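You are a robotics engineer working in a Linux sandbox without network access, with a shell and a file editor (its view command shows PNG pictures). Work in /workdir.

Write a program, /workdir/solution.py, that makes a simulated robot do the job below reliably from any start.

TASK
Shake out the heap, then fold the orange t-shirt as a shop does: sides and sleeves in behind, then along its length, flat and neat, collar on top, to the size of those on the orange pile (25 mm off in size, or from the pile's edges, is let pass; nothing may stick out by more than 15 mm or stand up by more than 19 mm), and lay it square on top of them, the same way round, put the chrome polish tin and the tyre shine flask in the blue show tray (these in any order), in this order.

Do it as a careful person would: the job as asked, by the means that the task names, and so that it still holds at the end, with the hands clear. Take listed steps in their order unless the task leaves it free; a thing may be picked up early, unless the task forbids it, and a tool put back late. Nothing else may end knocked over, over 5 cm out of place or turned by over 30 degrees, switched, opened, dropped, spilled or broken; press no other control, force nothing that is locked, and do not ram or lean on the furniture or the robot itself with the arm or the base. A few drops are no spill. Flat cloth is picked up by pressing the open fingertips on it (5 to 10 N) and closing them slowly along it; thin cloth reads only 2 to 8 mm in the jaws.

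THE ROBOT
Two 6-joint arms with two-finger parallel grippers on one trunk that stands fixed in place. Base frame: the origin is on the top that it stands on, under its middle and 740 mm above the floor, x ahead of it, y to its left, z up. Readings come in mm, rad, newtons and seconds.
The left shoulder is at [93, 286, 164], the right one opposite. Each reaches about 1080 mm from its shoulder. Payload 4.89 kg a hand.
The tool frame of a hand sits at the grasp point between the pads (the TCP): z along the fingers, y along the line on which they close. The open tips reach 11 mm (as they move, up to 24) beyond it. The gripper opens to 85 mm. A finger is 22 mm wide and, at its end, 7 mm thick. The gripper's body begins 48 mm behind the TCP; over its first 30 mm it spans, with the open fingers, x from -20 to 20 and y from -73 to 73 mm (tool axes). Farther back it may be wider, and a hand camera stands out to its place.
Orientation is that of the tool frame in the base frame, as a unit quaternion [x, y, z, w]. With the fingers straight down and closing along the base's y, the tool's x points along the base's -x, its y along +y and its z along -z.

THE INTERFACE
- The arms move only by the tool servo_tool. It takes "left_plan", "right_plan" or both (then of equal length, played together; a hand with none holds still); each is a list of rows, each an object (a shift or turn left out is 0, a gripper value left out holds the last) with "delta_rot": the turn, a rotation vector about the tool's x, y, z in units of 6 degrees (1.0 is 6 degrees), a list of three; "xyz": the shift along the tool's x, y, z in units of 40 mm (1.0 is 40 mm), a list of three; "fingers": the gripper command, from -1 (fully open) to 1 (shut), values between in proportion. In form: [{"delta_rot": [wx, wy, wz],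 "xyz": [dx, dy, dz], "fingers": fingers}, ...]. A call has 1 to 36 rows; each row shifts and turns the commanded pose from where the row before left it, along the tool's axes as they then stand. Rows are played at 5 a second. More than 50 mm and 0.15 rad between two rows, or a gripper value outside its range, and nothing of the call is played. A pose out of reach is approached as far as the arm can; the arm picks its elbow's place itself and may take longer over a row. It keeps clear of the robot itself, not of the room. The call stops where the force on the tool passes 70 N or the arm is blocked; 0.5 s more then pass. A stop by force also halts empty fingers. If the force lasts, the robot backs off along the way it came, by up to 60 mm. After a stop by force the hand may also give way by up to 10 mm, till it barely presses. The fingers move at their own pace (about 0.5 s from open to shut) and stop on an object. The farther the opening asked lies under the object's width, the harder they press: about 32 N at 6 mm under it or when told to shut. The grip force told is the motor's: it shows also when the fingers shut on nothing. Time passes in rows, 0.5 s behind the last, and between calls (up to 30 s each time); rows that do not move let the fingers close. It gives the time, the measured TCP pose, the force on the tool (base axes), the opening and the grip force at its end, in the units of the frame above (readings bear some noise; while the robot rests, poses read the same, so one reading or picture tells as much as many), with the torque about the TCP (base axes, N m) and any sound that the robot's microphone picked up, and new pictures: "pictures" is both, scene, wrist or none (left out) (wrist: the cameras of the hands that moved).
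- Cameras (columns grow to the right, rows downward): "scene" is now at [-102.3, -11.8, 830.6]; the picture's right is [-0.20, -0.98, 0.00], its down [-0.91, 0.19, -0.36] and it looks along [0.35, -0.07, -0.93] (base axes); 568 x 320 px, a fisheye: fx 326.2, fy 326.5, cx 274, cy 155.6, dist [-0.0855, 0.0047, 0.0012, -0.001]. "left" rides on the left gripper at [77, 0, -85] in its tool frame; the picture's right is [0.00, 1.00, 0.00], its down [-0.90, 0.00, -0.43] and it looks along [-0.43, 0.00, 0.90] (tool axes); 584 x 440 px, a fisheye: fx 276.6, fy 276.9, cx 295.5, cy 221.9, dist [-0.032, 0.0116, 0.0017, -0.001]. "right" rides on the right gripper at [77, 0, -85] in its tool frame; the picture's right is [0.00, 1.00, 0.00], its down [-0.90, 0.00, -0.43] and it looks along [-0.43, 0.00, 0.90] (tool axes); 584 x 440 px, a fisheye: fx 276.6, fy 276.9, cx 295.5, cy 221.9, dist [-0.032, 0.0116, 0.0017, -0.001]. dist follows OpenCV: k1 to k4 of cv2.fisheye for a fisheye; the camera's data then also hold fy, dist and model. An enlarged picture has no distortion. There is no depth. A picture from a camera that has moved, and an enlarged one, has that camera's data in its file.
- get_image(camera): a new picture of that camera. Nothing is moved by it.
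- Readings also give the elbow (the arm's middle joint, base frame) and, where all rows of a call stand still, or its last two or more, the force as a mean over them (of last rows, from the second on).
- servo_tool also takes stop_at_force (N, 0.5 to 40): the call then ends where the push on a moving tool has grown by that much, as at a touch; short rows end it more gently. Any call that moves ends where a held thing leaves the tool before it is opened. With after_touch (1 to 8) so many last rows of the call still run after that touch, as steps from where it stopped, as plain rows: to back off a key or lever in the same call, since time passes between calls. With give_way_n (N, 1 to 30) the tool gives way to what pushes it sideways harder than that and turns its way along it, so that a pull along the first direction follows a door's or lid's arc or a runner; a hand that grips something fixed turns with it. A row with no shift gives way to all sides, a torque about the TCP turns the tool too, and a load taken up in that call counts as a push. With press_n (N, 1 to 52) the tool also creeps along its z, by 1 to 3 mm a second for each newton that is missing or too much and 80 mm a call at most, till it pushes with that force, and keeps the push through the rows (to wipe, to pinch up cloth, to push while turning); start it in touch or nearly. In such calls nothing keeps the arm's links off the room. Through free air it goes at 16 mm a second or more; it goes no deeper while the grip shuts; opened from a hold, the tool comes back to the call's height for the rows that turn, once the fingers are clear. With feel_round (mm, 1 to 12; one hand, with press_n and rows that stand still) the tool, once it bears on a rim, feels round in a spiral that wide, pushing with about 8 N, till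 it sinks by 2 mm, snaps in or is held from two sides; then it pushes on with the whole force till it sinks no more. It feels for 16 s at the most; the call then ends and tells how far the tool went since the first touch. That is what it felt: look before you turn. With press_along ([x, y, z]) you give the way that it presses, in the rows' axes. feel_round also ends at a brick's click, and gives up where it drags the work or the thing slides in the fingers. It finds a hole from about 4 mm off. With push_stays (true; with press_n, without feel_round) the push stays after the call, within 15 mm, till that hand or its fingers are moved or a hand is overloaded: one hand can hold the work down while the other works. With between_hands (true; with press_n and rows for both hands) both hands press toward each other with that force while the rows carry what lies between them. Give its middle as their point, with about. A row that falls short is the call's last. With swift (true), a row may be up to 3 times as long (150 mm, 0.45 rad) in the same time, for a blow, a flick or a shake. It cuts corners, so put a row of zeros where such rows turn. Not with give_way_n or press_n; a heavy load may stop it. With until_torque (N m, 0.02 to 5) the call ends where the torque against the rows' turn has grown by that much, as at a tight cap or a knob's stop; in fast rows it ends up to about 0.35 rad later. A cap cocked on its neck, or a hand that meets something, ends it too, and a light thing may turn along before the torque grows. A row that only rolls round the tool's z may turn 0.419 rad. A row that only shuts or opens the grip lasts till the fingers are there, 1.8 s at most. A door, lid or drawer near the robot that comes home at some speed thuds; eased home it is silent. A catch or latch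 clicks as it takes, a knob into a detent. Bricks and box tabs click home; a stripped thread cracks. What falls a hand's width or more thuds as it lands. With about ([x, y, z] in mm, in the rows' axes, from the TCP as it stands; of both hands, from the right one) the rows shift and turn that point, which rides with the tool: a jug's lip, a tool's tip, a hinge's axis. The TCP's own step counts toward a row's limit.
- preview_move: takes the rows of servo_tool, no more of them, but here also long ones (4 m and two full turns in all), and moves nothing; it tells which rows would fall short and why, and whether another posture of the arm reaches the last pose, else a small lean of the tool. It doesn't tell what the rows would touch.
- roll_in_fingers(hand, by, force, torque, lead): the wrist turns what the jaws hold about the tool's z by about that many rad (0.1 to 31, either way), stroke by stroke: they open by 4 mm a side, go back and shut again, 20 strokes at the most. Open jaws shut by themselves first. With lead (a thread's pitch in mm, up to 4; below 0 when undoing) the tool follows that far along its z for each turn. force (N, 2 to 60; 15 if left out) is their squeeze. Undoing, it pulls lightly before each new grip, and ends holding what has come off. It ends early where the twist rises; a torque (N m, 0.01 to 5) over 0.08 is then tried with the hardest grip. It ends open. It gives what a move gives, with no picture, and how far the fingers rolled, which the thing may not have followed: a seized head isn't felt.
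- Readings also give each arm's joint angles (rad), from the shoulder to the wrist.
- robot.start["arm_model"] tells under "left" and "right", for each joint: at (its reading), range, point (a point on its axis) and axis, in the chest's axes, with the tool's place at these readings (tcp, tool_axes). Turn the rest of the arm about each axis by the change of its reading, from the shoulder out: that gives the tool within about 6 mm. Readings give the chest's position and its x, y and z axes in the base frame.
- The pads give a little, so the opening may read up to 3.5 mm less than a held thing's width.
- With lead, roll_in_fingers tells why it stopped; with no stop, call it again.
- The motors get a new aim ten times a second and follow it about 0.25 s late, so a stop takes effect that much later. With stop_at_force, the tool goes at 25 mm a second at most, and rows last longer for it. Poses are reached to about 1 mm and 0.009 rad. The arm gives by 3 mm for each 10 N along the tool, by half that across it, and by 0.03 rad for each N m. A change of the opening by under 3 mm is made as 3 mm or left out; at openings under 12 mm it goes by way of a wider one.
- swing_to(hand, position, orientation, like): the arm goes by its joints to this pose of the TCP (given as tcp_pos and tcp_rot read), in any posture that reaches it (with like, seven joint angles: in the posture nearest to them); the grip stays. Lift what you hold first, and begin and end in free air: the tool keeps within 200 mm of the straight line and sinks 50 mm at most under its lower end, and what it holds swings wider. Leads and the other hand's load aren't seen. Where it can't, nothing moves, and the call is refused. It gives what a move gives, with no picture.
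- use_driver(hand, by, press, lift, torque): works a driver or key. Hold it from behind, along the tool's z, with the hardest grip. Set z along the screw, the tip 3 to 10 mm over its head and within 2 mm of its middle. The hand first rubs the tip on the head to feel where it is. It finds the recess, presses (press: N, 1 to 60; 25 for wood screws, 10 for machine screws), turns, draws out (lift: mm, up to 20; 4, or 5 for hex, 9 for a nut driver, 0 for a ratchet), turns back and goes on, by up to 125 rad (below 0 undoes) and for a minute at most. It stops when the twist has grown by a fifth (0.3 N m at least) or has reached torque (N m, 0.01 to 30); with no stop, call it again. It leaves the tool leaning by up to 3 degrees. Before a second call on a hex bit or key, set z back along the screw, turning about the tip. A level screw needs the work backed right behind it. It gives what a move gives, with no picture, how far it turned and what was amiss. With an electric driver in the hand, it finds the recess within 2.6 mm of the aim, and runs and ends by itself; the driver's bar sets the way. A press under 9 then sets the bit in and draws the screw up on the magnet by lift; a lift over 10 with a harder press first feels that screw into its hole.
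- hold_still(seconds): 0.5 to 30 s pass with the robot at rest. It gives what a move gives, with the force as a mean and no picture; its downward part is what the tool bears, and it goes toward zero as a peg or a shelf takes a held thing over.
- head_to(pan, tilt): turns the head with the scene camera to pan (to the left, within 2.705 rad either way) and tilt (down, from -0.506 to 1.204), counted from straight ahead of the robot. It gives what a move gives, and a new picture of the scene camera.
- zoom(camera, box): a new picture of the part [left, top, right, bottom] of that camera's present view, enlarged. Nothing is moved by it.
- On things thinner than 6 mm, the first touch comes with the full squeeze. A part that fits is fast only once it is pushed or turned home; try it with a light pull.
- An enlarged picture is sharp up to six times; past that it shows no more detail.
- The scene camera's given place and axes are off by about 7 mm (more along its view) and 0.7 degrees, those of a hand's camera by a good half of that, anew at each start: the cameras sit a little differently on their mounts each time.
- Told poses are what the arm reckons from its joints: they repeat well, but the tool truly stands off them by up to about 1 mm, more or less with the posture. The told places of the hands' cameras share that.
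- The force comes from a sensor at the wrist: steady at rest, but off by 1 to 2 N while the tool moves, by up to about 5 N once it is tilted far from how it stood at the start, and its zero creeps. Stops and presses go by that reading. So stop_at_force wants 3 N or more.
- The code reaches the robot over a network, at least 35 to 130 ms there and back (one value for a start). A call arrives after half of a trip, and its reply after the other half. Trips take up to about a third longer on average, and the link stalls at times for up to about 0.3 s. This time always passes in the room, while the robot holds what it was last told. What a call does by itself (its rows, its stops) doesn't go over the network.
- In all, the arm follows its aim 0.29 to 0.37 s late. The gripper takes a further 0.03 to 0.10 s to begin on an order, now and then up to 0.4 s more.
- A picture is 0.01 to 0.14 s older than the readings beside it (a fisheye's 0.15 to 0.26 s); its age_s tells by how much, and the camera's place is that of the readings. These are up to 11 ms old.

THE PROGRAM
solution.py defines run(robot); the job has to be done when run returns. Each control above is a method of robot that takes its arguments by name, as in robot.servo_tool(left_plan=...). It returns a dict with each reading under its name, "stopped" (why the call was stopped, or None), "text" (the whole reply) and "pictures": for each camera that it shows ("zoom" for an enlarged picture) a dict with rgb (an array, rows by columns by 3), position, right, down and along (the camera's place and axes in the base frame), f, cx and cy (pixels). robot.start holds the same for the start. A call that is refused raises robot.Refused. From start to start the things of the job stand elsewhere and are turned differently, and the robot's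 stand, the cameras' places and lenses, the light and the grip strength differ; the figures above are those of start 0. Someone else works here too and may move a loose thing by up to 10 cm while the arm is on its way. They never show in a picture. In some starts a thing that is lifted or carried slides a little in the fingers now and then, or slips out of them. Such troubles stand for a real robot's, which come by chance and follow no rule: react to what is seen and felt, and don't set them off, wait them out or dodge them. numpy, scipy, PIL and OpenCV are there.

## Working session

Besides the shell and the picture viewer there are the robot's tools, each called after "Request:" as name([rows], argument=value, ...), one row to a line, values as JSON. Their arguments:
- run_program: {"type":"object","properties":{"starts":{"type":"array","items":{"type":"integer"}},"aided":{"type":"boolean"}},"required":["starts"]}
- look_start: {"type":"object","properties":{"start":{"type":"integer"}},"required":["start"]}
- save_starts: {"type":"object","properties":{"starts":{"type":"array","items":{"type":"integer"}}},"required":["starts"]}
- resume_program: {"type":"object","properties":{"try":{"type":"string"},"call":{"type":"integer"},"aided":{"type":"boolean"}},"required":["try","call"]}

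Start 0 reads:
time_s: 0.0
left_tcp_pos: [522.7, 396.0, 332.5]
left_tcp_rot: [0.003, 1.0, 0.0, 0.0]
left_contact_force: [-0.1, -0.1, -0.1]
left_moment: [0.01, 0.0, 0.0]
left_grip_width: 85.2
left_gripper_force: 0.1
left_joint angles: [-0.241, -0.113, 0.0, 1.714, 1.599, 1.571, -0.246]
left_elbow: [14.9, 402.1, 585.8]
right_tcp_pos: [549.0, -115.8, 330.0]
right_tcp_rot: [0.0, 1.0, 0.0, 0.0]
right_contact_force: [-0.4, -0.4, 0.2]
right_moment: [0.05, -0.05, 0.01]
right_grip_width: 85.2
right_gripper_force: 0.1
right_joint angles: [0.321, 0.161, 0.0, 1.44, 1.6, 1.569, 0.321]
right_elbow: [122.1, -392.0, 584.0]
chest position: [0.1, 0.0, 164.2]
chest axes: [[1.0, -0.0002, 0.0], [0.0002, 1.0, 0.0], [0.0, 0.0, 1.0]]
head pan, tilt: [-0.202, 1.201]
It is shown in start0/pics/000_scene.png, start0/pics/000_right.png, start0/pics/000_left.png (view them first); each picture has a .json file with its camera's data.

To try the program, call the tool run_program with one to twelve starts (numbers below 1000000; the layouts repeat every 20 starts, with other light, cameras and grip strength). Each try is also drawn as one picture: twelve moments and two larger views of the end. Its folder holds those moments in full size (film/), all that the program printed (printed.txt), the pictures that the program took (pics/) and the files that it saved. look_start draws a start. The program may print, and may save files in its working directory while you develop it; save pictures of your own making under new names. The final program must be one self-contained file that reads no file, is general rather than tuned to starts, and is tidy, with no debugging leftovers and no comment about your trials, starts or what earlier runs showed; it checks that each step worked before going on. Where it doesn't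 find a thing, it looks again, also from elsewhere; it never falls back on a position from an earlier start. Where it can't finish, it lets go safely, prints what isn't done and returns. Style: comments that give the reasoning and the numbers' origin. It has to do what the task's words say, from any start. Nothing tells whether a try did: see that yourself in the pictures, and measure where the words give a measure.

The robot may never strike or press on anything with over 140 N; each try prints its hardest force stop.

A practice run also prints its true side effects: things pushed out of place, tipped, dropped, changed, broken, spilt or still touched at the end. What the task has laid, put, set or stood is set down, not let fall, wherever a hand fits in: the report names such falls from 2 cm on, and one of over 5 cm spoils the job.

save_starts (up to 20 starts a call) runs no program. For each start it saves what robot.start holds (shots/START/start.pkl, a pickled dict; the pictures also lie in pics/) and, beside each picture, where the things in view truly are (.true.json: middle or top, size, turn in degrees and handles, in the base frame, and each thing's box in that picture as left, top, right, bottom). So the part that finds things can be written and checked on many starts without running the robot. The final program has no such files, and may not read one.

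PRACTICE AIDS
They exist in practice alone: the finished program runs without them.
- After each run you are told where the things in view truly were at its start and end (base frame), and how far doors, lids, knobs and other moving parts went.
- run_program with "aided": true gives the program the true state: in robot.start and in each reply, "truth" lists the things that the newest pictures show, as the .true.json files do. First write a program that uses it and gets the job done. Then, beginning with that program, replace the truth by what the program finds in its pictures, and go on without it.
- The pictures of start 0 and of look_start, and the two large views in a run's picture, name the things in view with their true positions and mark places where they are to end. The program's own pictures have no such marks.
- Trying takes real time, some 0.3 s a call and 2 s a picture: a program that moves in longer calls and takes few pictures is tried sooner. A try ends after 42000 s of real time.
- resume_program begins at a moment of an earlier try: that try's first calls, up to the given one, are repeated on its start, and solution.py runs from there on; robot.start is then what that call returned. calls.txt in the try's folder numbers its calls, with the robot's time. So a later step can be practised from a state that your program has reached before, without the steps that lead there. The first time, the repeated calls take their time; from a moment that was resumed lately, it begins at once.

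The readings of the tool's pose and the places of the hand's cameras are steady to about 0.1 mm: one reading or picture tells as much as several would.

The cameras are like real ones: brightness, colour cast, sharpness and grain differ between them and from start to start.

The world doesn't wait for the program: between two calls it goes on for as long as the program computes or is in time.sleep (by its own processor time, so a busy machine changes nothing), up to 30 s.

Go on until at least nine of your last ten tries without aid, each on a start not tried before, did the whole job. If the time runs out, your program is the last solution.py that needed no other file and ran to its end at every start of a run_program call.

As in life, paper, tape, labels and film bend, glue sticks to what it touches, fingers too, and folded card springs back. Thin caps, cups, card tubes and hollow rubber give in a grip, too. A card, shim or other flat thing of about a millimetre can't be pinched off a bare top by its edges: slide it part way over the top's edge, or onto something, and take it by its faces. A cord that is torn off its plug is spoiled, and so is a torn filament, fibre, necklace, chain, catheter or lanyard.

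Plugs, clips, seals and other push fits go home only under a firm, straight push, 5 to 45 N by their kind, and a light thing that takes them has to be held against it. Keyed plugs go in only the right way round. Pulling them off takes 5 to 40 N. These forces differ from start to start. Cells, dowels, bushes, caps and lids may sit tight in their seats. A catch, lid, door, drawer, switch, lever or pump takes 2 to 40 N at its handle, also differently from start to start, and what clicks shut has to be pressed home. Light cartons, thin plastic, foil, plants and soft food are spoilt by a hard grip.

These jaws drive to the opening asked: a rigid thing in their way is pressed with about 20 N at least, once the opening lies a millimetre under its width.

```bash
cd /workdir; ls -laR . | head -50; cat start0/pics/*.json; nproc; free -g
```

```text
.:
total 16
drwxr-xr-x  4 agent agent 4096 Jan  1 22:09 .
drwxr-xr-x 22 root  root  4096 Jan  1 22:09 ..
drwxr-xr-x  2 agent agent 4096 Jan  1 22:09 pics
drwxr-xr-x  3 agent agent 4096 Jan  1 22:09 start0

./pics:
total 8
drwxr-xr-x 2 agent agent 4096 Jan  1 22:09 .
drwxr-xr-x 4 agent agent 4096 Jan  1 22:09 ..

./start0:
total 12
drwxr-xr-x 3 agent agent 4096 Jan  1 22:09 .
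drwxr-xr-x 4 agent agent 4096 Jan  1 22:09 ..
drwxr-xr-x 2 agent agent 4096 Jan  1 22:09 pics

./start0/pics:
total 948
drwxr-xr-x 2 agent agent   4096 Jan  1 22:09 .
drwxr-xr-x 3 agent agent   4096 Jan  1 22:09 ..
-rw-r--r-- 1 agent agent    266 Jan  1  1970 000_left.json
-rw-r--r-- 1 agent agent 298112 Jan  1  1970 000_left.png
-rw-r--r-- 1 agent agent    268 Jan  1  1970 000_right.json
-rw-r--r-- 1 agent agent 363372 Jan  1  1970 000_right.png
-rw-r--r-- 1 agent agent    272 Jan  1  1970 000_scene.json
-rw-r--r-- 1 agent agent 284747 Jan  1  1970 000_scene.png
{"position": [446.8, 395.9, 417.4], "right": [0.0045, 1.0, -0.0003], "down": [0.903, -0.004, 0.4296], "along": [0.4296, -0.0022, -0.903], "f": 276.6, "cx": 295.5, "cy": 221.9, "fy": 276.9, "dist": [-0.032, 0.0116, 0.0017, -0.001], "model": "fisheye", "age_s": 0.191}{"position": [471.5, -115.9, 414.1], "right": [0.0002, 1.0, 0.0005], "down": [0.9029, -0.0004, 0.4298], "along": [0.4298, 0.0004, -0.9029], "f": 276.6, "cx": 295.5, "cy": 221.9, "fy": 276.9, "dist": [-0.032, 0.0116, 0.0017, -0.001], "model": "fisheye", "age_s": 0.208}{"position": [-102.3, -11.8, 830.6], "right": [-0.2021, -0.9794, 0.0], "down": [-0.9128, 0.1884, -0.3624], "along": [0.3549, -0.0732, -0.932], "f": 326.2, "cx": 274.0, "cy": 155.6, "fy": 326.5, "dist": [-0.0855, 0.0047, 0.0012, -0.001], "model": "fisheye", "age_s": 0.186}2
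               total        used        free      shared  buff/cache   available
Mem:               3           0           3           0           0           3
Swap:              0           0           0
```

View /workdir/start0/pics/000_scene.png

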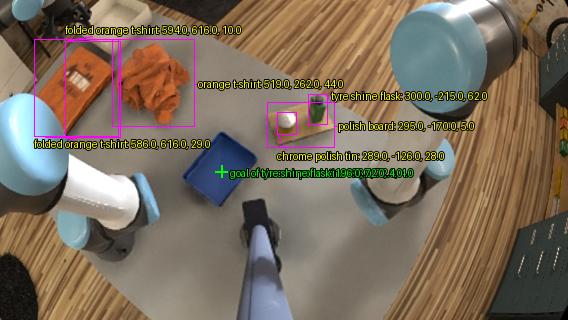

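View /workdir/start0/pics/000_left.png

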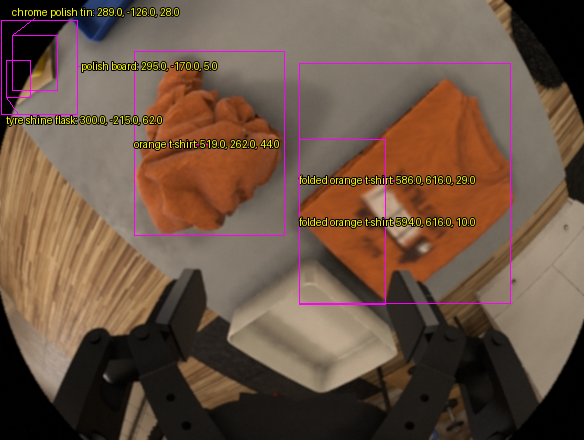

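View /workdir/start0/pics/000_right.png

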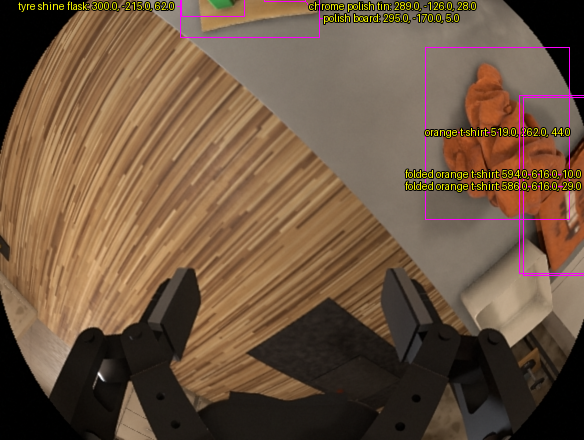

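Request:
save_starts(starts=[0,1,2,3,4,5,6,7,8,9,10,11,12,13,14,15,16,17,18,19])

```text
shots/0: start.pkl, pics/000_scene.true.json, pics/000_right.true.json, pics/000_left.true.json
shots/1: start.pkl, pics/000_scene.true.json, pics/000_right.true.json, pics/000_left.true.json
shots/2: start.pkl, pics/000_scene.true.json, pics/000_right.true.json, pics/000_left.true.json
shots/3: start.pkl, pics/000_scene.true.json, pics/000_right.true.json, pics/000_left.true.json
shots/4: start.pkl, pics/000_scene.true.json, pics/000_right.true.json, pics/000_left.true.json
shots/5: start.pkl, pics/000_scene.true.json, pics/000_right.true.json, pics/000_left.true.json
shots/6: start.pkl, pics/000_scene.true.json, pics/000_right.true.json, pics/000_left.true.json
shots/7: start.pkl, pics/000_scene.true.json, pics/000_right.true.json, pics/000_left.true.json
shots/8: start.pkl, pics/000_scene.true.json, pics/000_right.true.json, pics/000_left.true.json
shots/9: start.pkl, pics/000_scene.true.json, pics/000_right.true.json, pics/000_left.true.json
shots/10: start.pkl, pics/000_scene.true.json, pics/000_right.true.json, pics/000_left.true.json
shots/11: start.pkl, pics/000_scene.true.json, pics/000_right.true.json, pics/000_left.true.json
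shots/12: start.pkl, pics/000_scene.true.json, pics/000_right.true.json, pics/000_left.true.json
shots/13: start.pkl, pics/000_scene.true.json, pics/000_right.true.json, pics/000_left.true.json
shots/14: start.pkl, pics/000_scene.true.json, pics/000_right.true.json, pics/000_left.true.json
shots/15: start.pkl, pics/000_scene.true.json, pics/000_right.true.json, pics/000_left.true.json
shots/16: start.pkl, pics/000_scene.true.json, pics/000_right.true.json, pics/000_left.true.json
shots/17: start.pkl, pics/000_scene.true.json, pics/000_right.true.json, pics/000_left.true.json
shots/18: start.pkl, pics/000_scene.true.json, pics/000_right.true.json, pics/000_left.true.json
shots/19: start.pkl, pics/000_scene.true.json, pics/000_right.true.json, pics/000_left.true.json
```

Request:
look_start(start=1)

```text
time_s: 0.0
left_tcp_pos: [624.2, 341.8, 334.4]
left_tcp_rot: [0.0, 1.0, 0.0, 0.0]
left_contact_force: [0.2, -0.1, -0.1]
left_moment: [0.0, 0.03, 0.0]
left_grip_width: 85.3
left_gripper_force: 0.1
left_joint angles: [-0.099, 0.145, 0.0, 1.445, 1.592, 1.571, -0.099]
left_elbow: [122.0, 419.0, 585.0]
right_tcp_pos: [541.7, -146.4, 346.6]
right_tcp_rot: [0.0, 1.0, 0.0, 0.0]
right_contact_force: [-0.1, -0.2, -0.2]
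right_moment: [0.03, -0.02, 0.0]
right_grip_width: 85.3
right_gripper_force: 0.0
right_joint angles: [0.272, 0.108, 0.0, 1.457, 1.566, 1.571, 0.272]
right_elbow: [102.0, -401.1, 586.9]
chest position: [0.0, -0.0, 164.1]
chest axes: [[1.0, -0.0002, 0.0], [0.0002, 1.0, 0.0], [0.0, 0.0, 1.0]]
head pan, tilt: [0.471, 0.733]
pictures: runs/002_start1/pics/000_scene.png, runs/002_start1/pics/000_right.png, runs/002_start1/pics/000_left.png
```

```bash
cd /workdir; cat shots/0/pics/000_scene.true.json; echo; cat shots/0/pics/000_left.true.json; echo; python3 -c "
import pickle
s=pickle.load(open('shots/0/start.pkl','rb'))
for k,v in s.items():
    if k=='pictures':
        for c,p in v.items(): print(c,{a:(b if a!='rgb' else b.shape) for a,b in p.items()})
    else: print(k,':',v)
"; python3 -V; pip list 2>/dev/null
```

```text
{"time_s": 0.0, "things": [{"name": "orange t-shirt", "centre": [519.0, 262.0, 44.0], "corners": [[506.0, 376.0, 3.0], [370.0, 206.0, 7.0], [546.0, 134.0, 10.0], [617.0, 271.0, 61.0]], "top_z": 144.0, "own_corners": [[447.0, 323.0, 4.0], [540.0, 268.0, 2.0], [374.0, 230.0, 12.0], [513.0, 353.0, 1.0]], "lies_open": 0.12, "neck": [574.0, 162.0, 5.0], "box": [112, 39, 194, 126]}, {"name": "chrome polish tin", "centre": [289.0, -126.0, 28.0], "size": [52.0, 52.0, 36.0], "yaw": -173.0, "tilt": 0, "foot_top_z": [10.0, 46.0], "box": [277, 112, 296, 134]}, {"name": "meet tray", "top": [196.0, 72.0, 4.0], "size": [124.0, 164.0], "yaw": 42.0}, {"name": "tyre shine flask", "centre": [300.0, -215.0, 62.0], "size": [44.0, 30.0, 103.0], "yaw": -173.0, "tilt": 0, "foot_top_z": [10.0, 113.0], "box": [308, 94, 327, 124]}, {"name": "folded orange t-shirt", "centre": [586.0, 616.0, 29.0], "size": [286.0, 372.0, 20.0], "yaw": 45.0, "tilt": 0, "foot_top_z": [20.0, 39.0], "box":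 [34, 39, 118, 136]}, {"name": "folded orange t-shirt", "centre": [594.0, 616.0, 10.0], "size": [286.0, 372.0, 20.0], "yaw": 42.0, "tilt": 0, "foot_top_z": [0.0, 20.0], "box": [65, 41, 120, 137]}, {"name": "polish board", "centre": [295.0, -170.0, 5.0], "size": [100.0, 170.0, 10.0], "yaw": -173.0, "tilt": 0, "foot_top_z": [0.0, 10.0], "box": [267, 102, 334, 147]}]}
{"time_s": 0.0, "things": [{"name": "orange t-shirt", "centre": [519.0, 262.0, 44.0], "corners": [[506.0, 376.0, 3.0], [370.0, 206.0, 7.0], [546.0, 134.0, 10.0], [617.0, 271.0, 61.0]], "top_z": 144.0, "own_corners": [[447.0, 323.0, 4.0], [540.0, 268.0, 2.0], [374.0, 230.0, 12.0], [513.0, 353.0, 1.0]], "lies_open": 0.12, "neck": [574.0, 162.0, 5.0], "box": [134, 51, 284, 235]}, {"name": "chrome polish tin", "centre": [289.0, -126.0, 28.0], "size": [52.0, 52.0, 36.0], "yaw": -173.0, "tilt": 0, "foot_top_z": [10.0, 46.0], "box": [12, 35, 57, 90]}, {"name": "meet tray", "top": [196.0, 72.0, 4.0], "size": [124.0, 164.0], "yaw": 42.0}, {"name": "tyre shine flask", "centre": [300.0, -215.0, 62.0], "size": [44.0, 30.0, 103.0], "yaw": -173.0, "tilt": 0, "foot_top_z": [10.0, 113.0], "box": [6, 60, 30, 97]}, {"name": "folded orange t-shirt", "centre": [586.0, 616.0, 29.0], "size": [286.0, 372.0, 20.0], "yaw": 45.0, "tilt": 0, "foot_top_z": [20.0, 39.0], "box": [299, 63, 510, 303]}, {"name": "folded orange t-shirt", "centre": [594.0, 616.0, 10.0], "size": [286.0, 372.0, 20.0], "yaw": 42.0, "tilt": 0, "foot_top_z": [0.0, 20.0], "box": [299, 139, 385, 304]}, {"name": "polish board", "centre": [295.0, -170.0, 5.0], "size": [100.0, 170.0, 10.0], "yaw": -173.0, "tilt": 0, "foot_top_z": [0.0, 10.0], "box": [1, 20, 77, 114]}]}
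stopped : None
text : time_s: 0.0
left_tcp_pos: [522.7, 396.0, 332.5]
left_tcp_rot: [0.003, 1.0, 0.0, 0.0]
left_contact_force: [-0.1, -0.1, -0.1]
left_moment: [0.01, 0.0, 0.0]
left_grip_width: 85.2
left_gripper_force: 0.1
left_joint angles: [-0.241, -0.113, 0.0, 1.714, 1.599, 1.571, -0.246]
left_elbow: [14.9, 402.1, 585.8]
right_tcp_pos: [549.0, -115.8, 330.0]
right_tcp_rot: [0.0, 1.0, 0.0, 0.0]
right_contact_force: [-0.4, -0.4, 0.2]
right_moment: [0.05, -0.05, 0.01]
right_grip_width: 85.2
right_gripper_force: 0.1
right_joint angles: [0.321, 0.161, 0.0, 1.44, 1.6, 1.569, 0.321]
right_elbow: [122.1, -392.0, 584.0]
chest position: [0.1, 0.0, 164.2]
chest axes: [[1.0, -0.0002, 0.0], [0.0002, 1.0, 0.0], [0.0, 0.0, 1.0]]
head pan, tilt: [-0.202, 1.201]
time_s : 0.0
left_tcp_pos : [522.7, 396.0, 332.5]
left_tcp_rot : [0.003, 1.0, 0.0, 0.0]
left_contact_force : [-0.1, -0.1, -0.1]
left_moment : [0.01, 0.0, 0.0]
left_grip_width : 85.2
left_gripper_force : 0.1
left_joint angles : [-0.241, -0.113, 0.0, 1.714, 1.599, 1.571, -0.246]
left_elbow : [14.9, 402.1, 585.8]
right_tcp_pos : [549.0, -115.8, 330.0]
right_tcp_rot : [0.0, 1.0, 0.0, 0.0]
right_contact_force : [-0.4, -0.4, 0.2]
right_moment : [0.05, -0.05, 0.01]
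right_grip_width : 85.2
right_gripper_force : 0.1
right_joint angles : [0.321, 0.161, 0.0, 1.44, 1.6, 1.569, 0.321]
right_elbow : [122.1, -392.0, 584.0]
chest position : [0.1, 0.0, 164.2]
chest axes : [[1.0, -0.0002, 0.0], [0.0002, 1.0, 0.0], [0.0, 0.0, 1.0]]
head pan, tilt : [-0.202, 1.201]
scene {'position': array([-102.3,  -11.8,  830.6]), 'right': array([-0.2021, -0.9794,  0.    ]), 'down': array([-0.9128,  0.1884, -0.3624]), 'along': array([ 0.3549, -0.0732, -0.932 ]), 'f': 326.2, 'cx': 274.0, 'cy': 155.6, 'fy': 326.5, 'dist': array([-0.0855,  0.0047,  0.0012, -0.001 ]), 'model': 'fisheye', 'age_s': 0.186, 'rgb': (320, 568, 3)}
right {'position': array([ 471.5, -115.9,  414.1]), 'right': array([2.e-04, 1.e+00, 5.e-04]), 'down': array([ 9.029e-01, -4.000e-04,  4.298e-01]), 'along': array([ 4.298e-01,  4.000e-04, -9.029e-01]), 'f': 276.6, 'cx': 295.5, 'cy': 221.9, 'fy': 276.9, 'dist': array([-0.032 ,  0.0116,  0.0017, -0.001 ]), 'model': 'fisheye', 'age_s': 0.208, 'rgb': (440, 584, 3)}
left {'position': array([446.8, 395.9, 417.4]), 'right': array([ 4.5e-03,  1.0e+00, -3.0e-04]), 'down': array([ 0.903 , -0.004 ,  0.4296]), 'along': array([ 0.4296, -0.0022, -0.903 ]), 'f': 276.6, 'cx': 295.5, 'cy': 221.9, 'fy': 276.9, 'dist': array([-0.032 ,  0.0116,  0.0017, -0.001 ]), 'model': 'fisheye', 'age_s': 0.191, 'rgb': (440, 584, 3)}
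arm_model : {'left': {'at': [-0.2412, -0.11292, 0.00017, 1.71304, 1.59959, 1.57115, -0.24557], 'range': [[-2.96706, 2.96706], [-1.65806, 1.95477], [0.0, 0.0], [0.03491, 2.86234], [-1.15192, 4.76475], [-2.96706, 2.96706], [-3.05433, 3.05433]], 'point': [[60.0, 420.0, 0.0], [93.0, 286.0, 0.0], [93.0, 286.0, 0.0], [15.2, 401.8, 422.3], [395.7, 495.4, 410.8], [426.0, 372.0, 410.8], [523.0, 396.0, 310.7]], 'axis': [[0.0, 0.0, -1.0], [-0.2389, 0.9711, 0.0], [0.0, 0.0, 0.0], [-0.2389, 0.9711, 0.0], [0.2389, -0.9711, 0.0], [0.9711, 0.2389, -0.0007], [0.0007, -0.0002, 1.0]], 'slides': [False, False, False, False, False, False, False], 'tcp': [522.9, 396.0, 168.7], 'tool_axes': [[-1.0, 0.0044, 0.0007], [0.0044, 1.0, 0.0002], [-0.0007, 0.0002, -1.0]]}, 'right': {'at': [0.32149, 0.16092, 0.00017, 1.43972, 1.60064, 1.56992, 0.32132], 'range': [[-2.96706, 2.96706], [-1.65806, 1.95477], [0.0, 0.0], [0.03491, 2.86234], [-1.15192, 4.76475], [-2.96706, 2.96706], [-3.05433, 3.05433]], 'point': [[60.0, -420.0, 0.0], [16.4, -289.1, 0.0], [16.4, -289.1, 0.0], [122.4, -391.9, 419.5], [494.1, -268.1, 407.8], [454.0, -147.6, 407.8], [548.9, -115.9, 307.8]], 'axis': [[0.0, 0.0, 1.0], [-0.3159, 0.9488, 0.0], [0.0, 0.0, 0.0], [-0.3159, 0.9488, 0.0], [0.3159, -0.9488, 0.0], [-0.9488, -0.3159, 0.0001], [-0.0004, 0.0008, -1.0]], 'slides': [False, False, False, False, False, False, False], 'tcp': [548.8, -115.8, 165.8], 'tool_axes': [[-1.0, 0.0, 0.0004], [0.0, 1.0, 0.0008], [-0.0004, 0.0008, -1.0]]}}
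Python 3.13.15
```

```bash
cd /workdir; mkdir -p w; python3 -c "
import pickle,numpy as np,cv2
ims=[]
for i in range(20):
    s=pickle.load(open(f'shots/{i}/start.pkl','rb'))
    im=s['pictures']['scene']['rgb'][:,:,::-1].copy()
    cv2.putText(im,str(i),(5,25),0,0.8,(0,255,0),2)
    ims.append(im); print(im.shape)
for k in range(2):
    a=ims[k*10:k*10+10]+[ims[0]*0]*2
    cv2.imwrite(f'w/m{k}.png',np.vstack([np.hstack(a[r*3:r*3+3]) for r in range(4)]))
"
```

```text
(320, 568, 3)
(320, 568, 3)
(320, 568, 3)
(320, 568, 3)
(320, 568, 3)
(320, 568, 3)
(320, 568, 3)
(320, 568, 3)
(320, 568, 3)
(320, 568, 3)
(320, 568, 3)
(320, 568, 3)
(320, 568, 3)
(320, 568, 3)
(320, 568, 3)
(320, 568, 3)
(320, 568, 3)
(320, 568, 3)
(320, 568, 3)
(320, 568, 3)
```

View /workdir/w/m0.png

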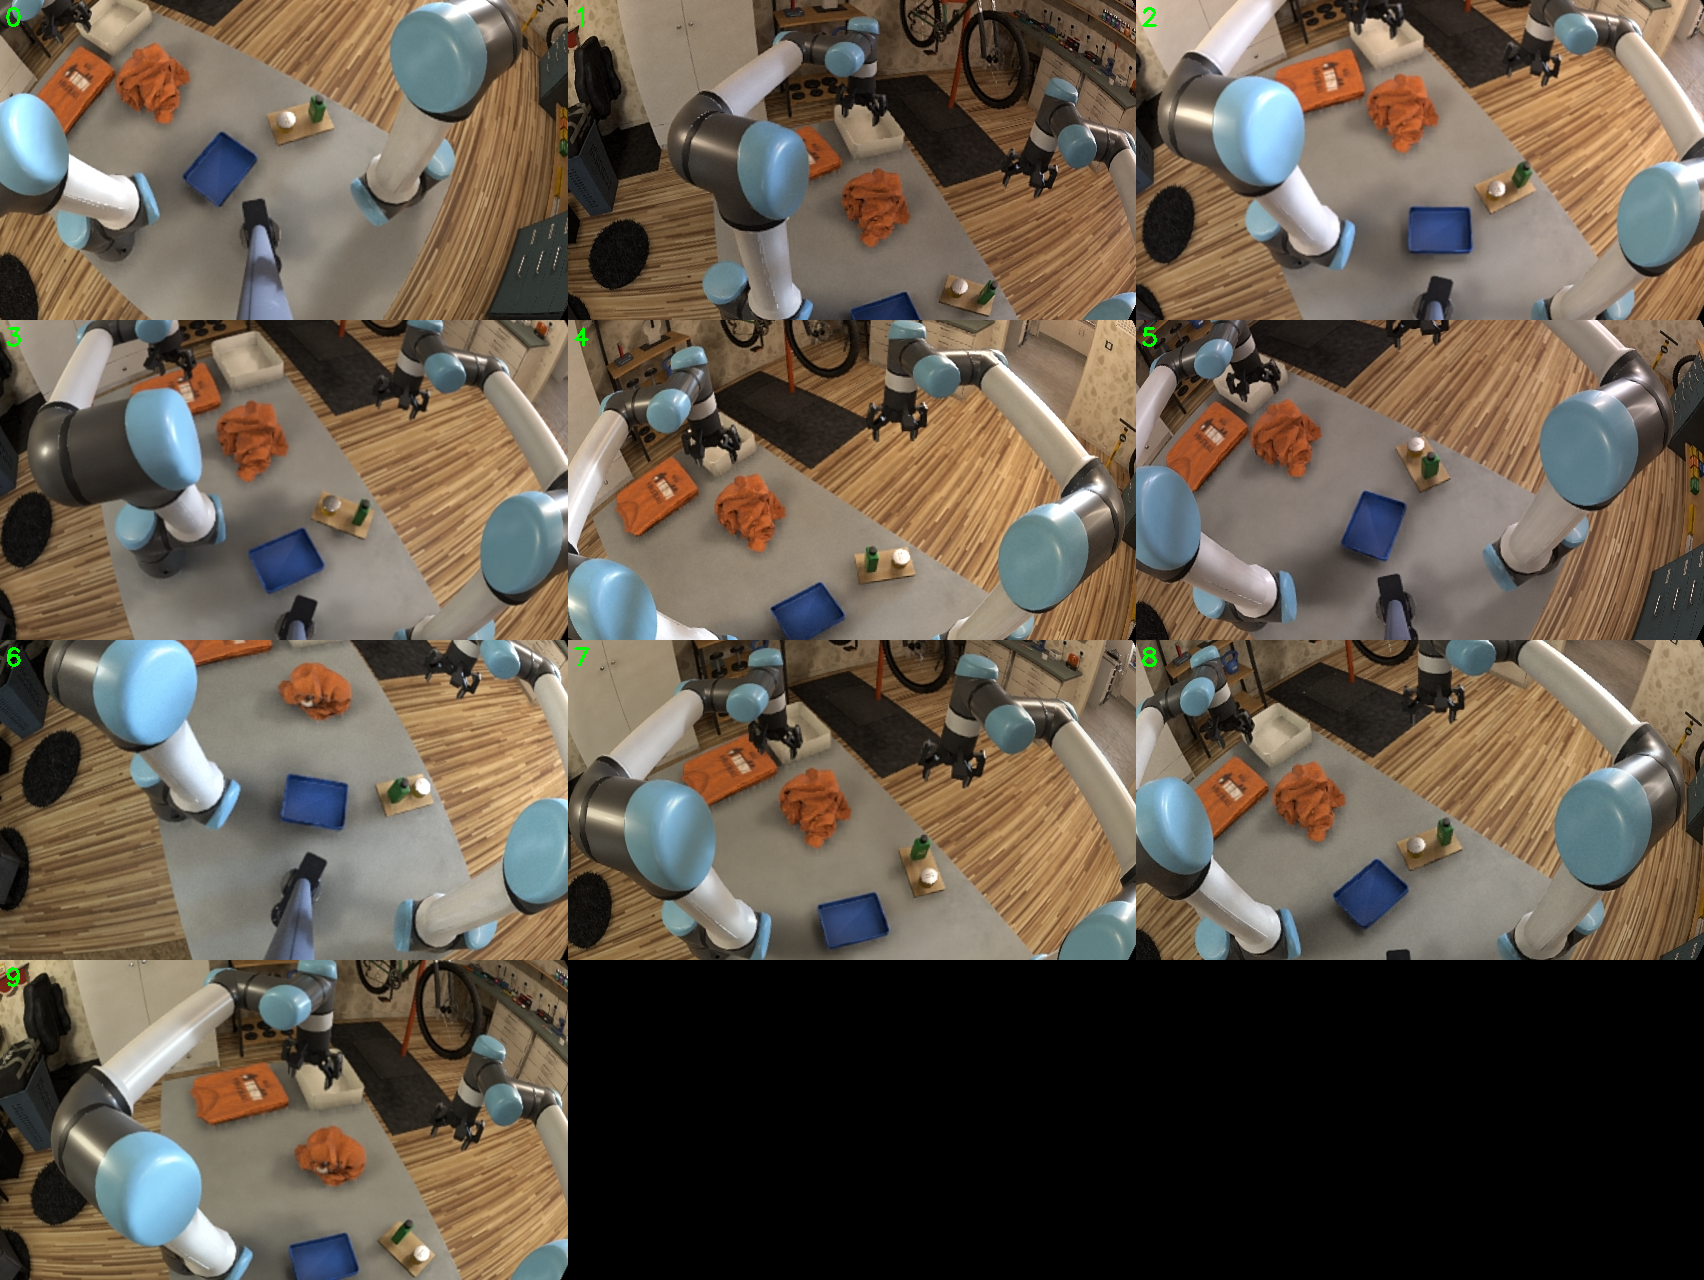

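View /workdir/w/m1.png

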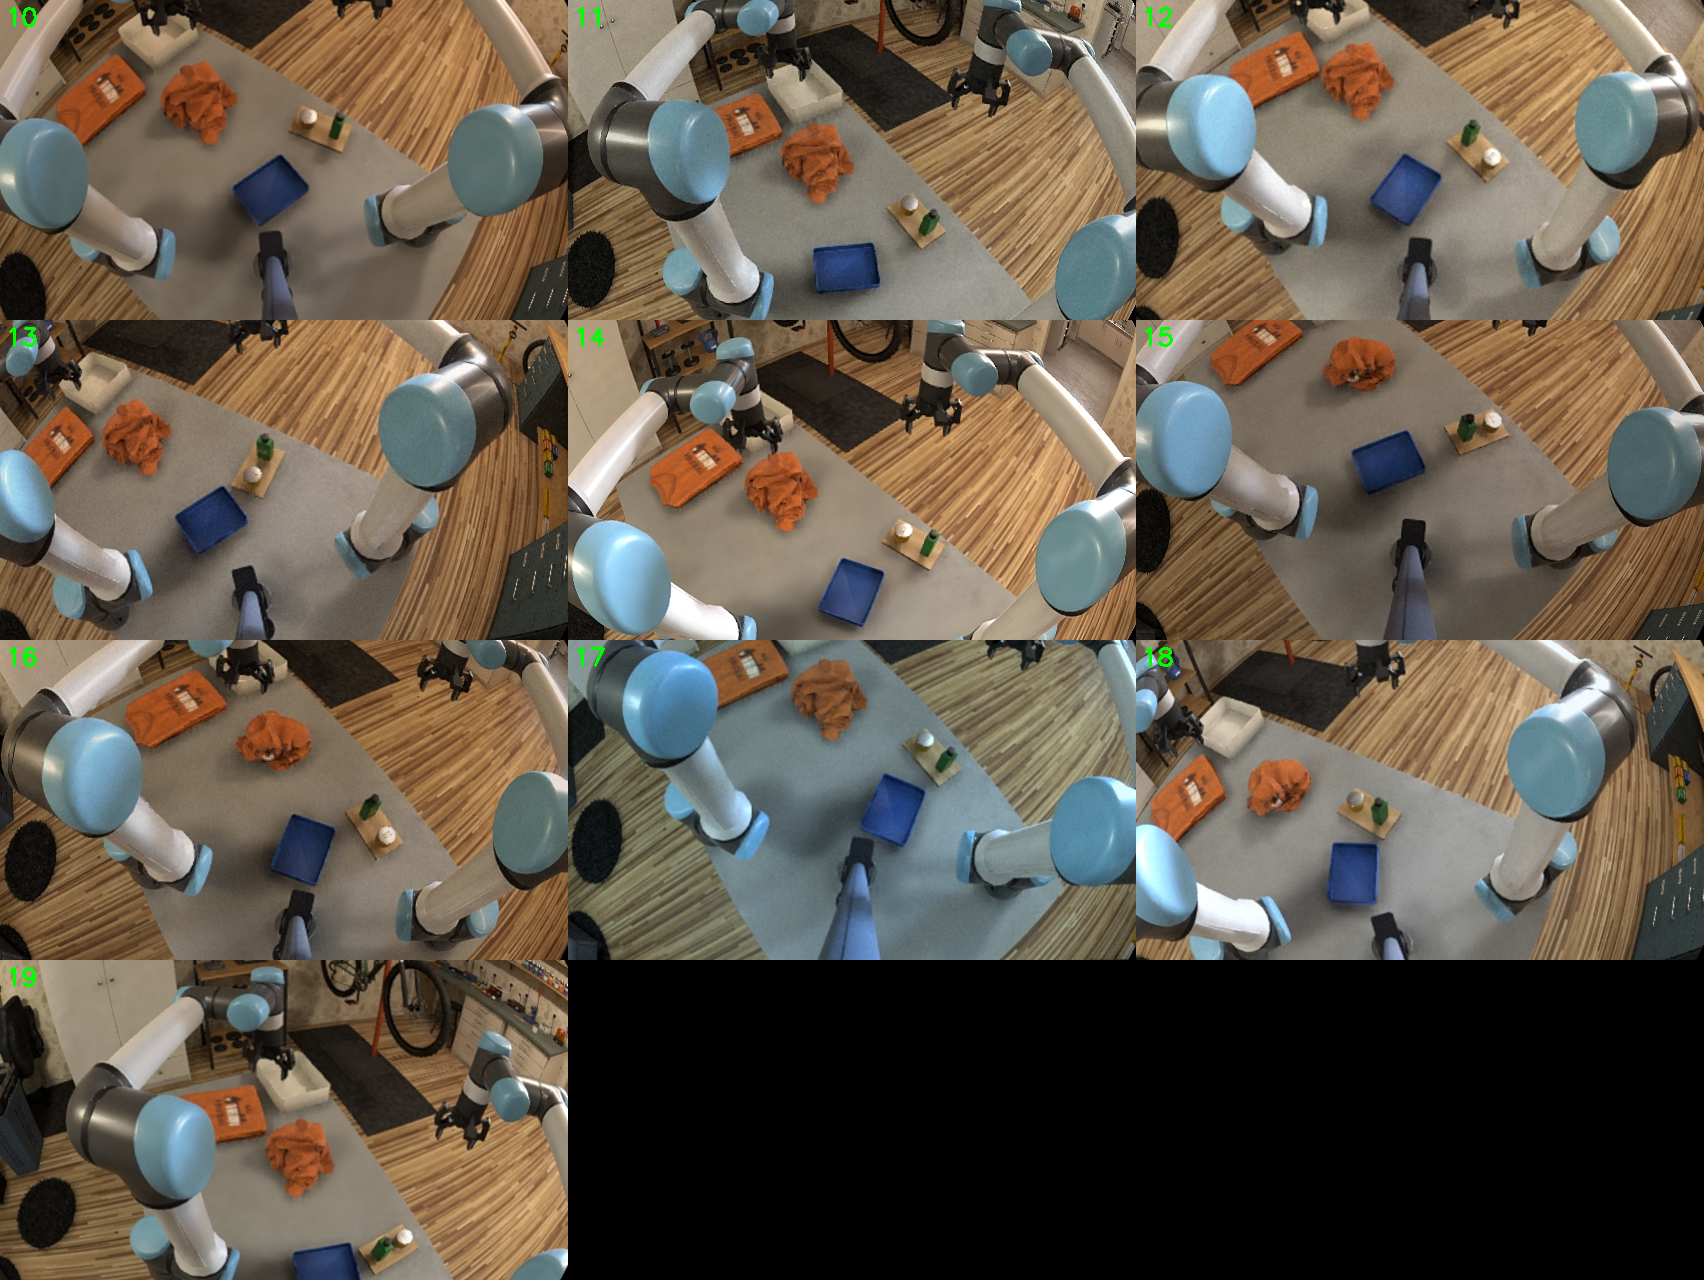

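```bash
cd /workdir; cat > w/geo.py <<'EOF'
import numpy as np, cv2, json, pickle
def project(cam, P):
    d=np.asarray(P,float)-np.asarray(cam['position'],float)
    x=d@np.asarray(cam['right']); y=d@np.asarray(cam['down']); z=d@np.asarray(cam['along'])
    fy=cam.get('fy',cam['f'])
    if cam.get('model')=='fisheye':
        r=np.hypot(x,y)+1e-9; th=np.arctan2(r,z); k=cam['dist']; t2=th*th
        td=th*(1+t2*(k[0]+t2*(k[1]+t2*(k[2]+t2*k[3]))))
        u=cam['f']*td*x/r+cam['cx']; v=fy*td*y/r+cam['cy']
        bad=th>1.35
    else:
        u=cam['f']*x/z+cam['cx']; v=fy*y/z+cam['cy']; bad=z<=0
    u=np.where(bad,-1e4,u)
    return np.stack([u,v],-1)
def topdown(cam,x0=-700,x1=1300,y0=-900,y1=1100,res=2.5,z=0):
    xs=np.arange(x1,x0,-res); ys=np.arange(y1,y0,-res)
    X,Y=np.meshgrid(xs,ys,indexing='ij')
    uv=project(cam,np.stack([X,Y,X*0+z],-1)).astype(np.float32)
    return cv2.remap(cam['rgb'],uv[...,0],uv[...,1],cv2.INTER_LINEAR)
def grid(im,x1=1300,y1=1100,res=2.5,step=200):
    h,w=im.shape[:2]
    for x in range(-2000,2000,step):
        r=int((x1-x)/res)
        if 0<=r<h: cv2.line(im,(0,r),(w,r),(0,255,255),1); cv2.putText(im,str(x),(2,r-2),0,0.4,(0,255,255),1)
    for y in range(-2000,2000,step):
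        c=int((y1-y)/res)
        if 0<=c<w: cv2.line(im,(c,0),(c,h),(0,255,255),1); cv2.putText(im,str(y),(c+2,12),0,0.4,(0,255,255),1)
    return im
def loadpic(p):
    cam=json.load(open(p[:-4]+'.json')); cam['rgb']=cv2.imread(p)[:,:,::-1].copy(); return cam
EOF
cd w; python3 -c "
from geo import *
ims=[]
for i in [0,9,14,17]:
    s=pickle.load(open(f'../shots/{i}/start.pkl','rb'))
    ims.append(grid(topdown(s['pictures']['scene']))[:,:,::-1])
cv2.imwrite('t.png',np.vstack([np.hstack(ims[:2]),np.hstack(ims[2:])]))
"; python3 -c "import numpy,scipy,cv2,PIL; print(numpy.__version__,scipy.__version__,cv2.__version__,PIL.__version__)"; python3 -c "import matplotlib" ; python3 -c "import numba"; python3 -c "import torch"; python3 -c "import mujoco"
```

```text
2.3.5 1.16.1 4.12.0 12.3.0Traceback (most recent call last):
  File "<string>", line 1, in <module>
    import matplotlib
ModuleNotFoundError: No module named 'matplotlib'
Traceback (most recent call last):
  File "<string>", line 1, in <module>
    import numba
ModuleNotFoundError: No module named 'numba'
Traceback (most recent call last):
  File "<string>", line 1, in <module>
    import torch
ModuleNotFoundError: No module named 'torch'
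```

View /workdir/w/t.png

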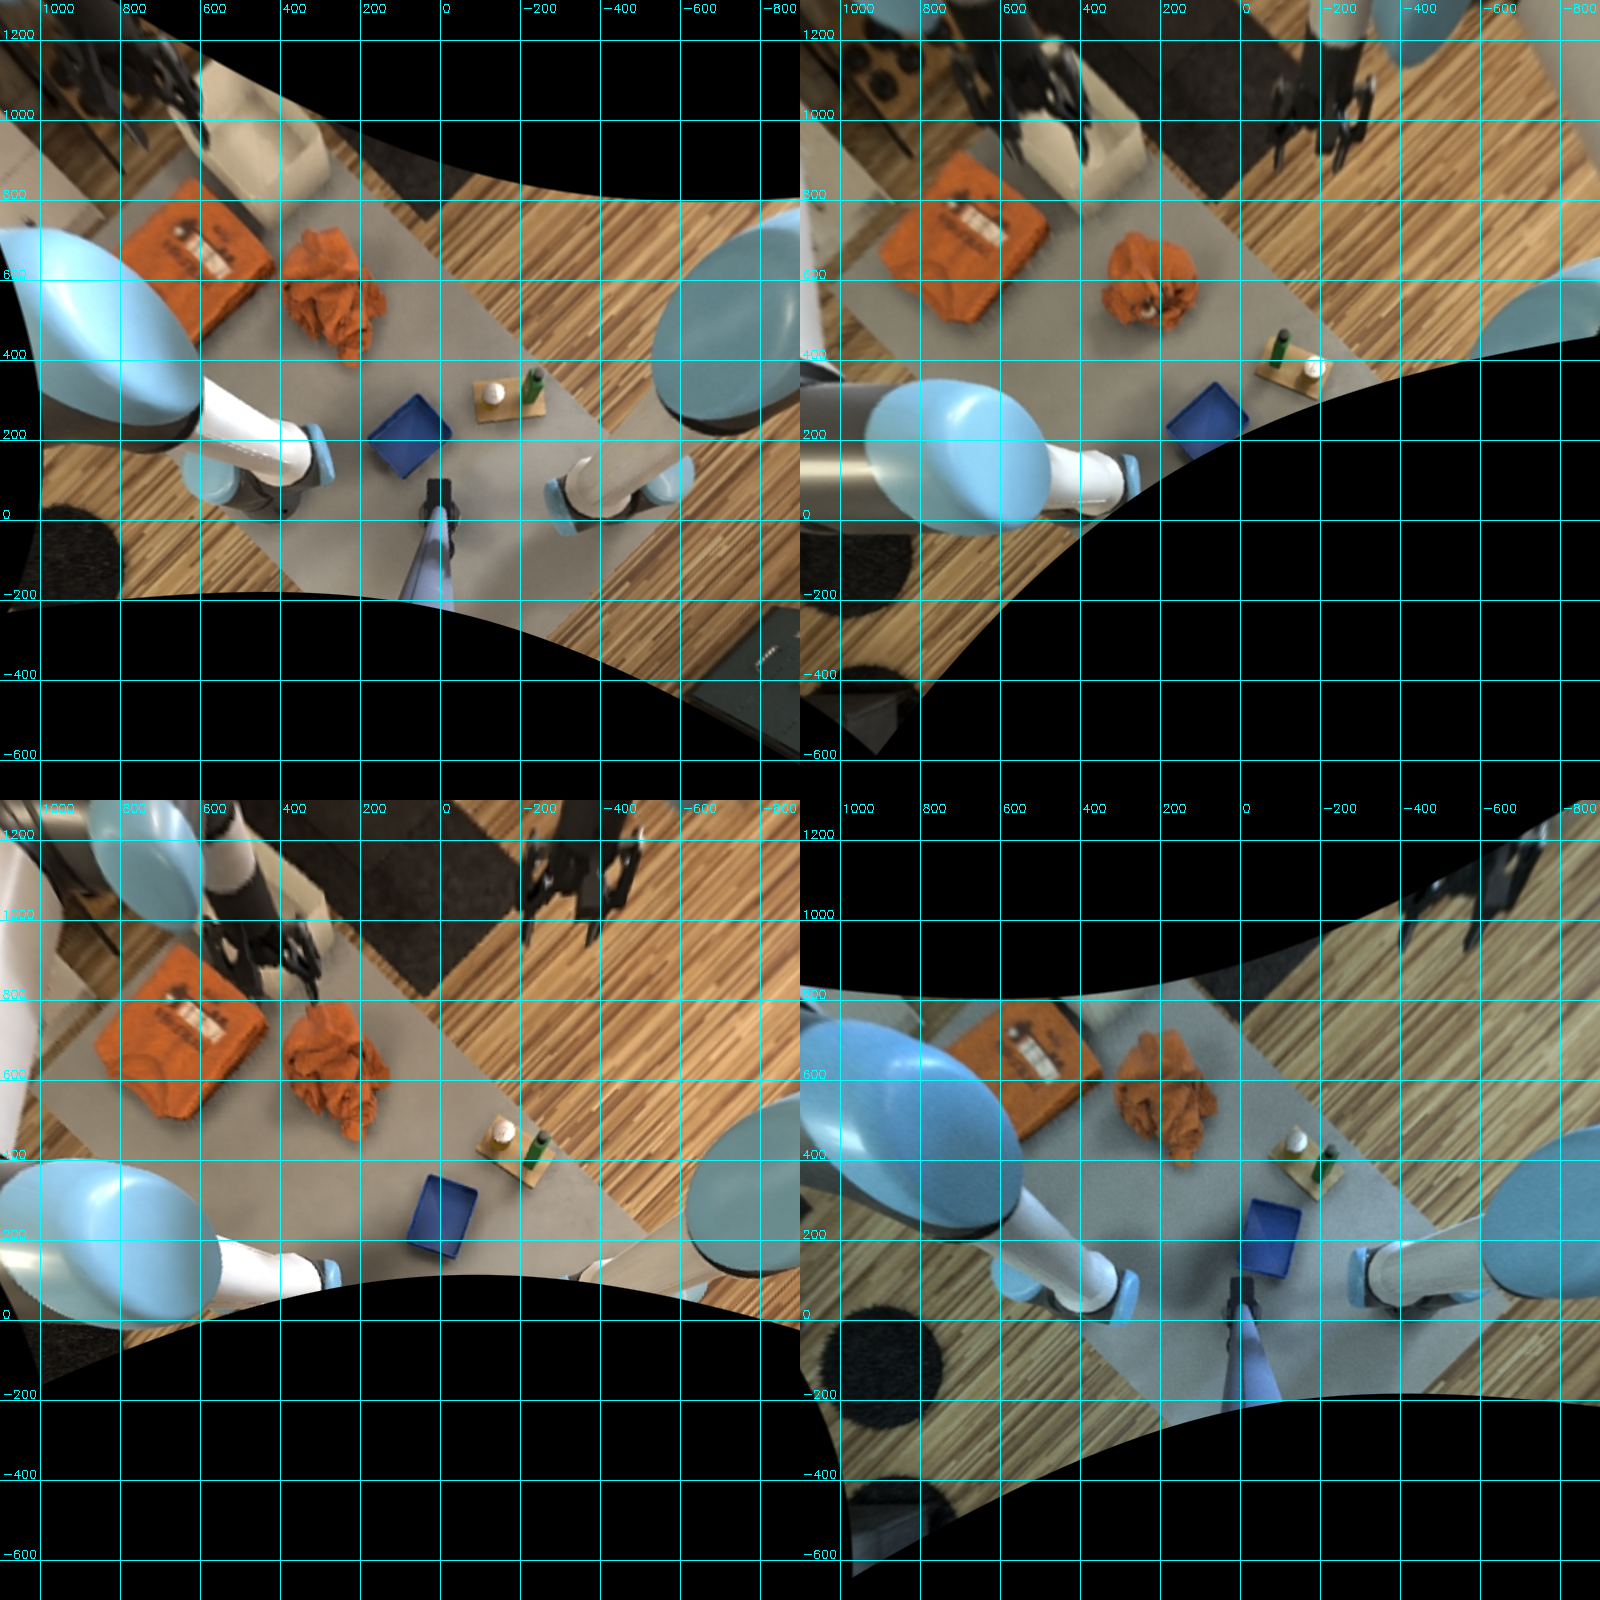

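```bash
cd /workdir; python3 - <<'EOF'
import importlib.metadata as m
print(sorted((d.metadata['Name'],d.version) for d in m.distributions()))
EOF
cat > solution.py <<'EOF'
import numpy as np, time
from scipy.spatial.transform import Rotation as Rot

class Bot:
    def __init__(s, robot):
        s.r=robot; s.last=robot.start; s.grip={'left':-1,'right':-1}
    def pos(s,h): return np.array(s.last[h+'_tcp_pos'],float)
    def rot(s,h): return Rot.from_quat(s.last[h+'_tcp_rot'])
    def call(s,name,**k):
        t=time.time()
        o=getattr(s.r,name)(**k)
        if 'left_tcp_pos' in o: s.last=o
        print(name,'wall %.1f'%(time.time()-t),'sim',o.get('time_s'),o.get('stopped'))
        return o
    def move(s,goals,step=45,**k):
        n=1
        for h,(p,R) in goals.items():
            n=max(n,int(np.ceil(np.linalg.norm(np.array(p)-s.pos(h))/step)),int(np.ceil((s.rot(h).inv()*R).magnitude()/0.14)))
        plans={}
        for h,(p,R) in goals.items():
            p0,R0=s.pos(h),s.rot(h); w=(R0.inv()*R).as_rotvec()/n; d=(np.array(p)-p0)/n
            rows=[]
            for i in range(n):
                Ri=R0*Rot.from_rotvec(w*i)
                rows.append({'xyz':list(Ri.inv().apply(d)/40),'delta_rot':list(w/np.radians(6)),'fingers':s.grip[h]})
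            plans[h+'_plan']=rows
        return s.call('servo_tool',**plans,**k)
    def fingers(s,h,v,n=1,**k):
        v0=s.grip[h]; s.grip[h]=v
        return s.call('servo_tool',**{h+'_plan':[{'fingers':v0+(v-v0)*(i+1)/n} for i in range(n)]},**k)
DOWN=Rot.from_quat([0,1,0,0])
def run(robot):
    b=Bot(robot)
    T={t['name']:t for t in robot.start['truth']['things']} if isinstance(robot.start['truth'],dict) else {t['name']:t for t in robot.start['truth']}
    print(robot.start['truth'])
    c=np.array(T['orange t-shirt']['centre'])
    b.call('head_to',pan=0.35,tilt=0.85)
    b.move({'left':([c[0],c[1],180],DOWN)})
    o=b.move({'left':([c[0],c[1],40],DOWN)},step=20,stop_at_force=4,pictures='both'); print(o['text'])
    o=b.fingers('left',1,5,pictures='wrist'); print(o['text'])
    o=b.move({'left':([c[0],c[1],700],DOWN)},pictures='both'); print(o['text']); print(o['truth'])
    o=b.call('hold_still',seconds=3); print(o['text'])
    b.call('head_to',pan=0.35,tilt=0.55)
EOF
```

```text
[('PyOpenGL', '3.1.10'), ('absl-py', '2.2.2'), ('etils', '1.12.0'), ('fsspec', '2024.12.0'), ('glfw', '2.10.0'), ('importlib_resources', '6.4.4'), ('mujoco', '3.10.0'), ('numpy', '2.3.5'), ('opencv-python-headless', '4.12.0.88'), ('pillow', '12.3.0'), ('scipy', '1.16.1'), ('typing_extensions', '4.15.0'), ('zipp', '3.21.0')]
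```

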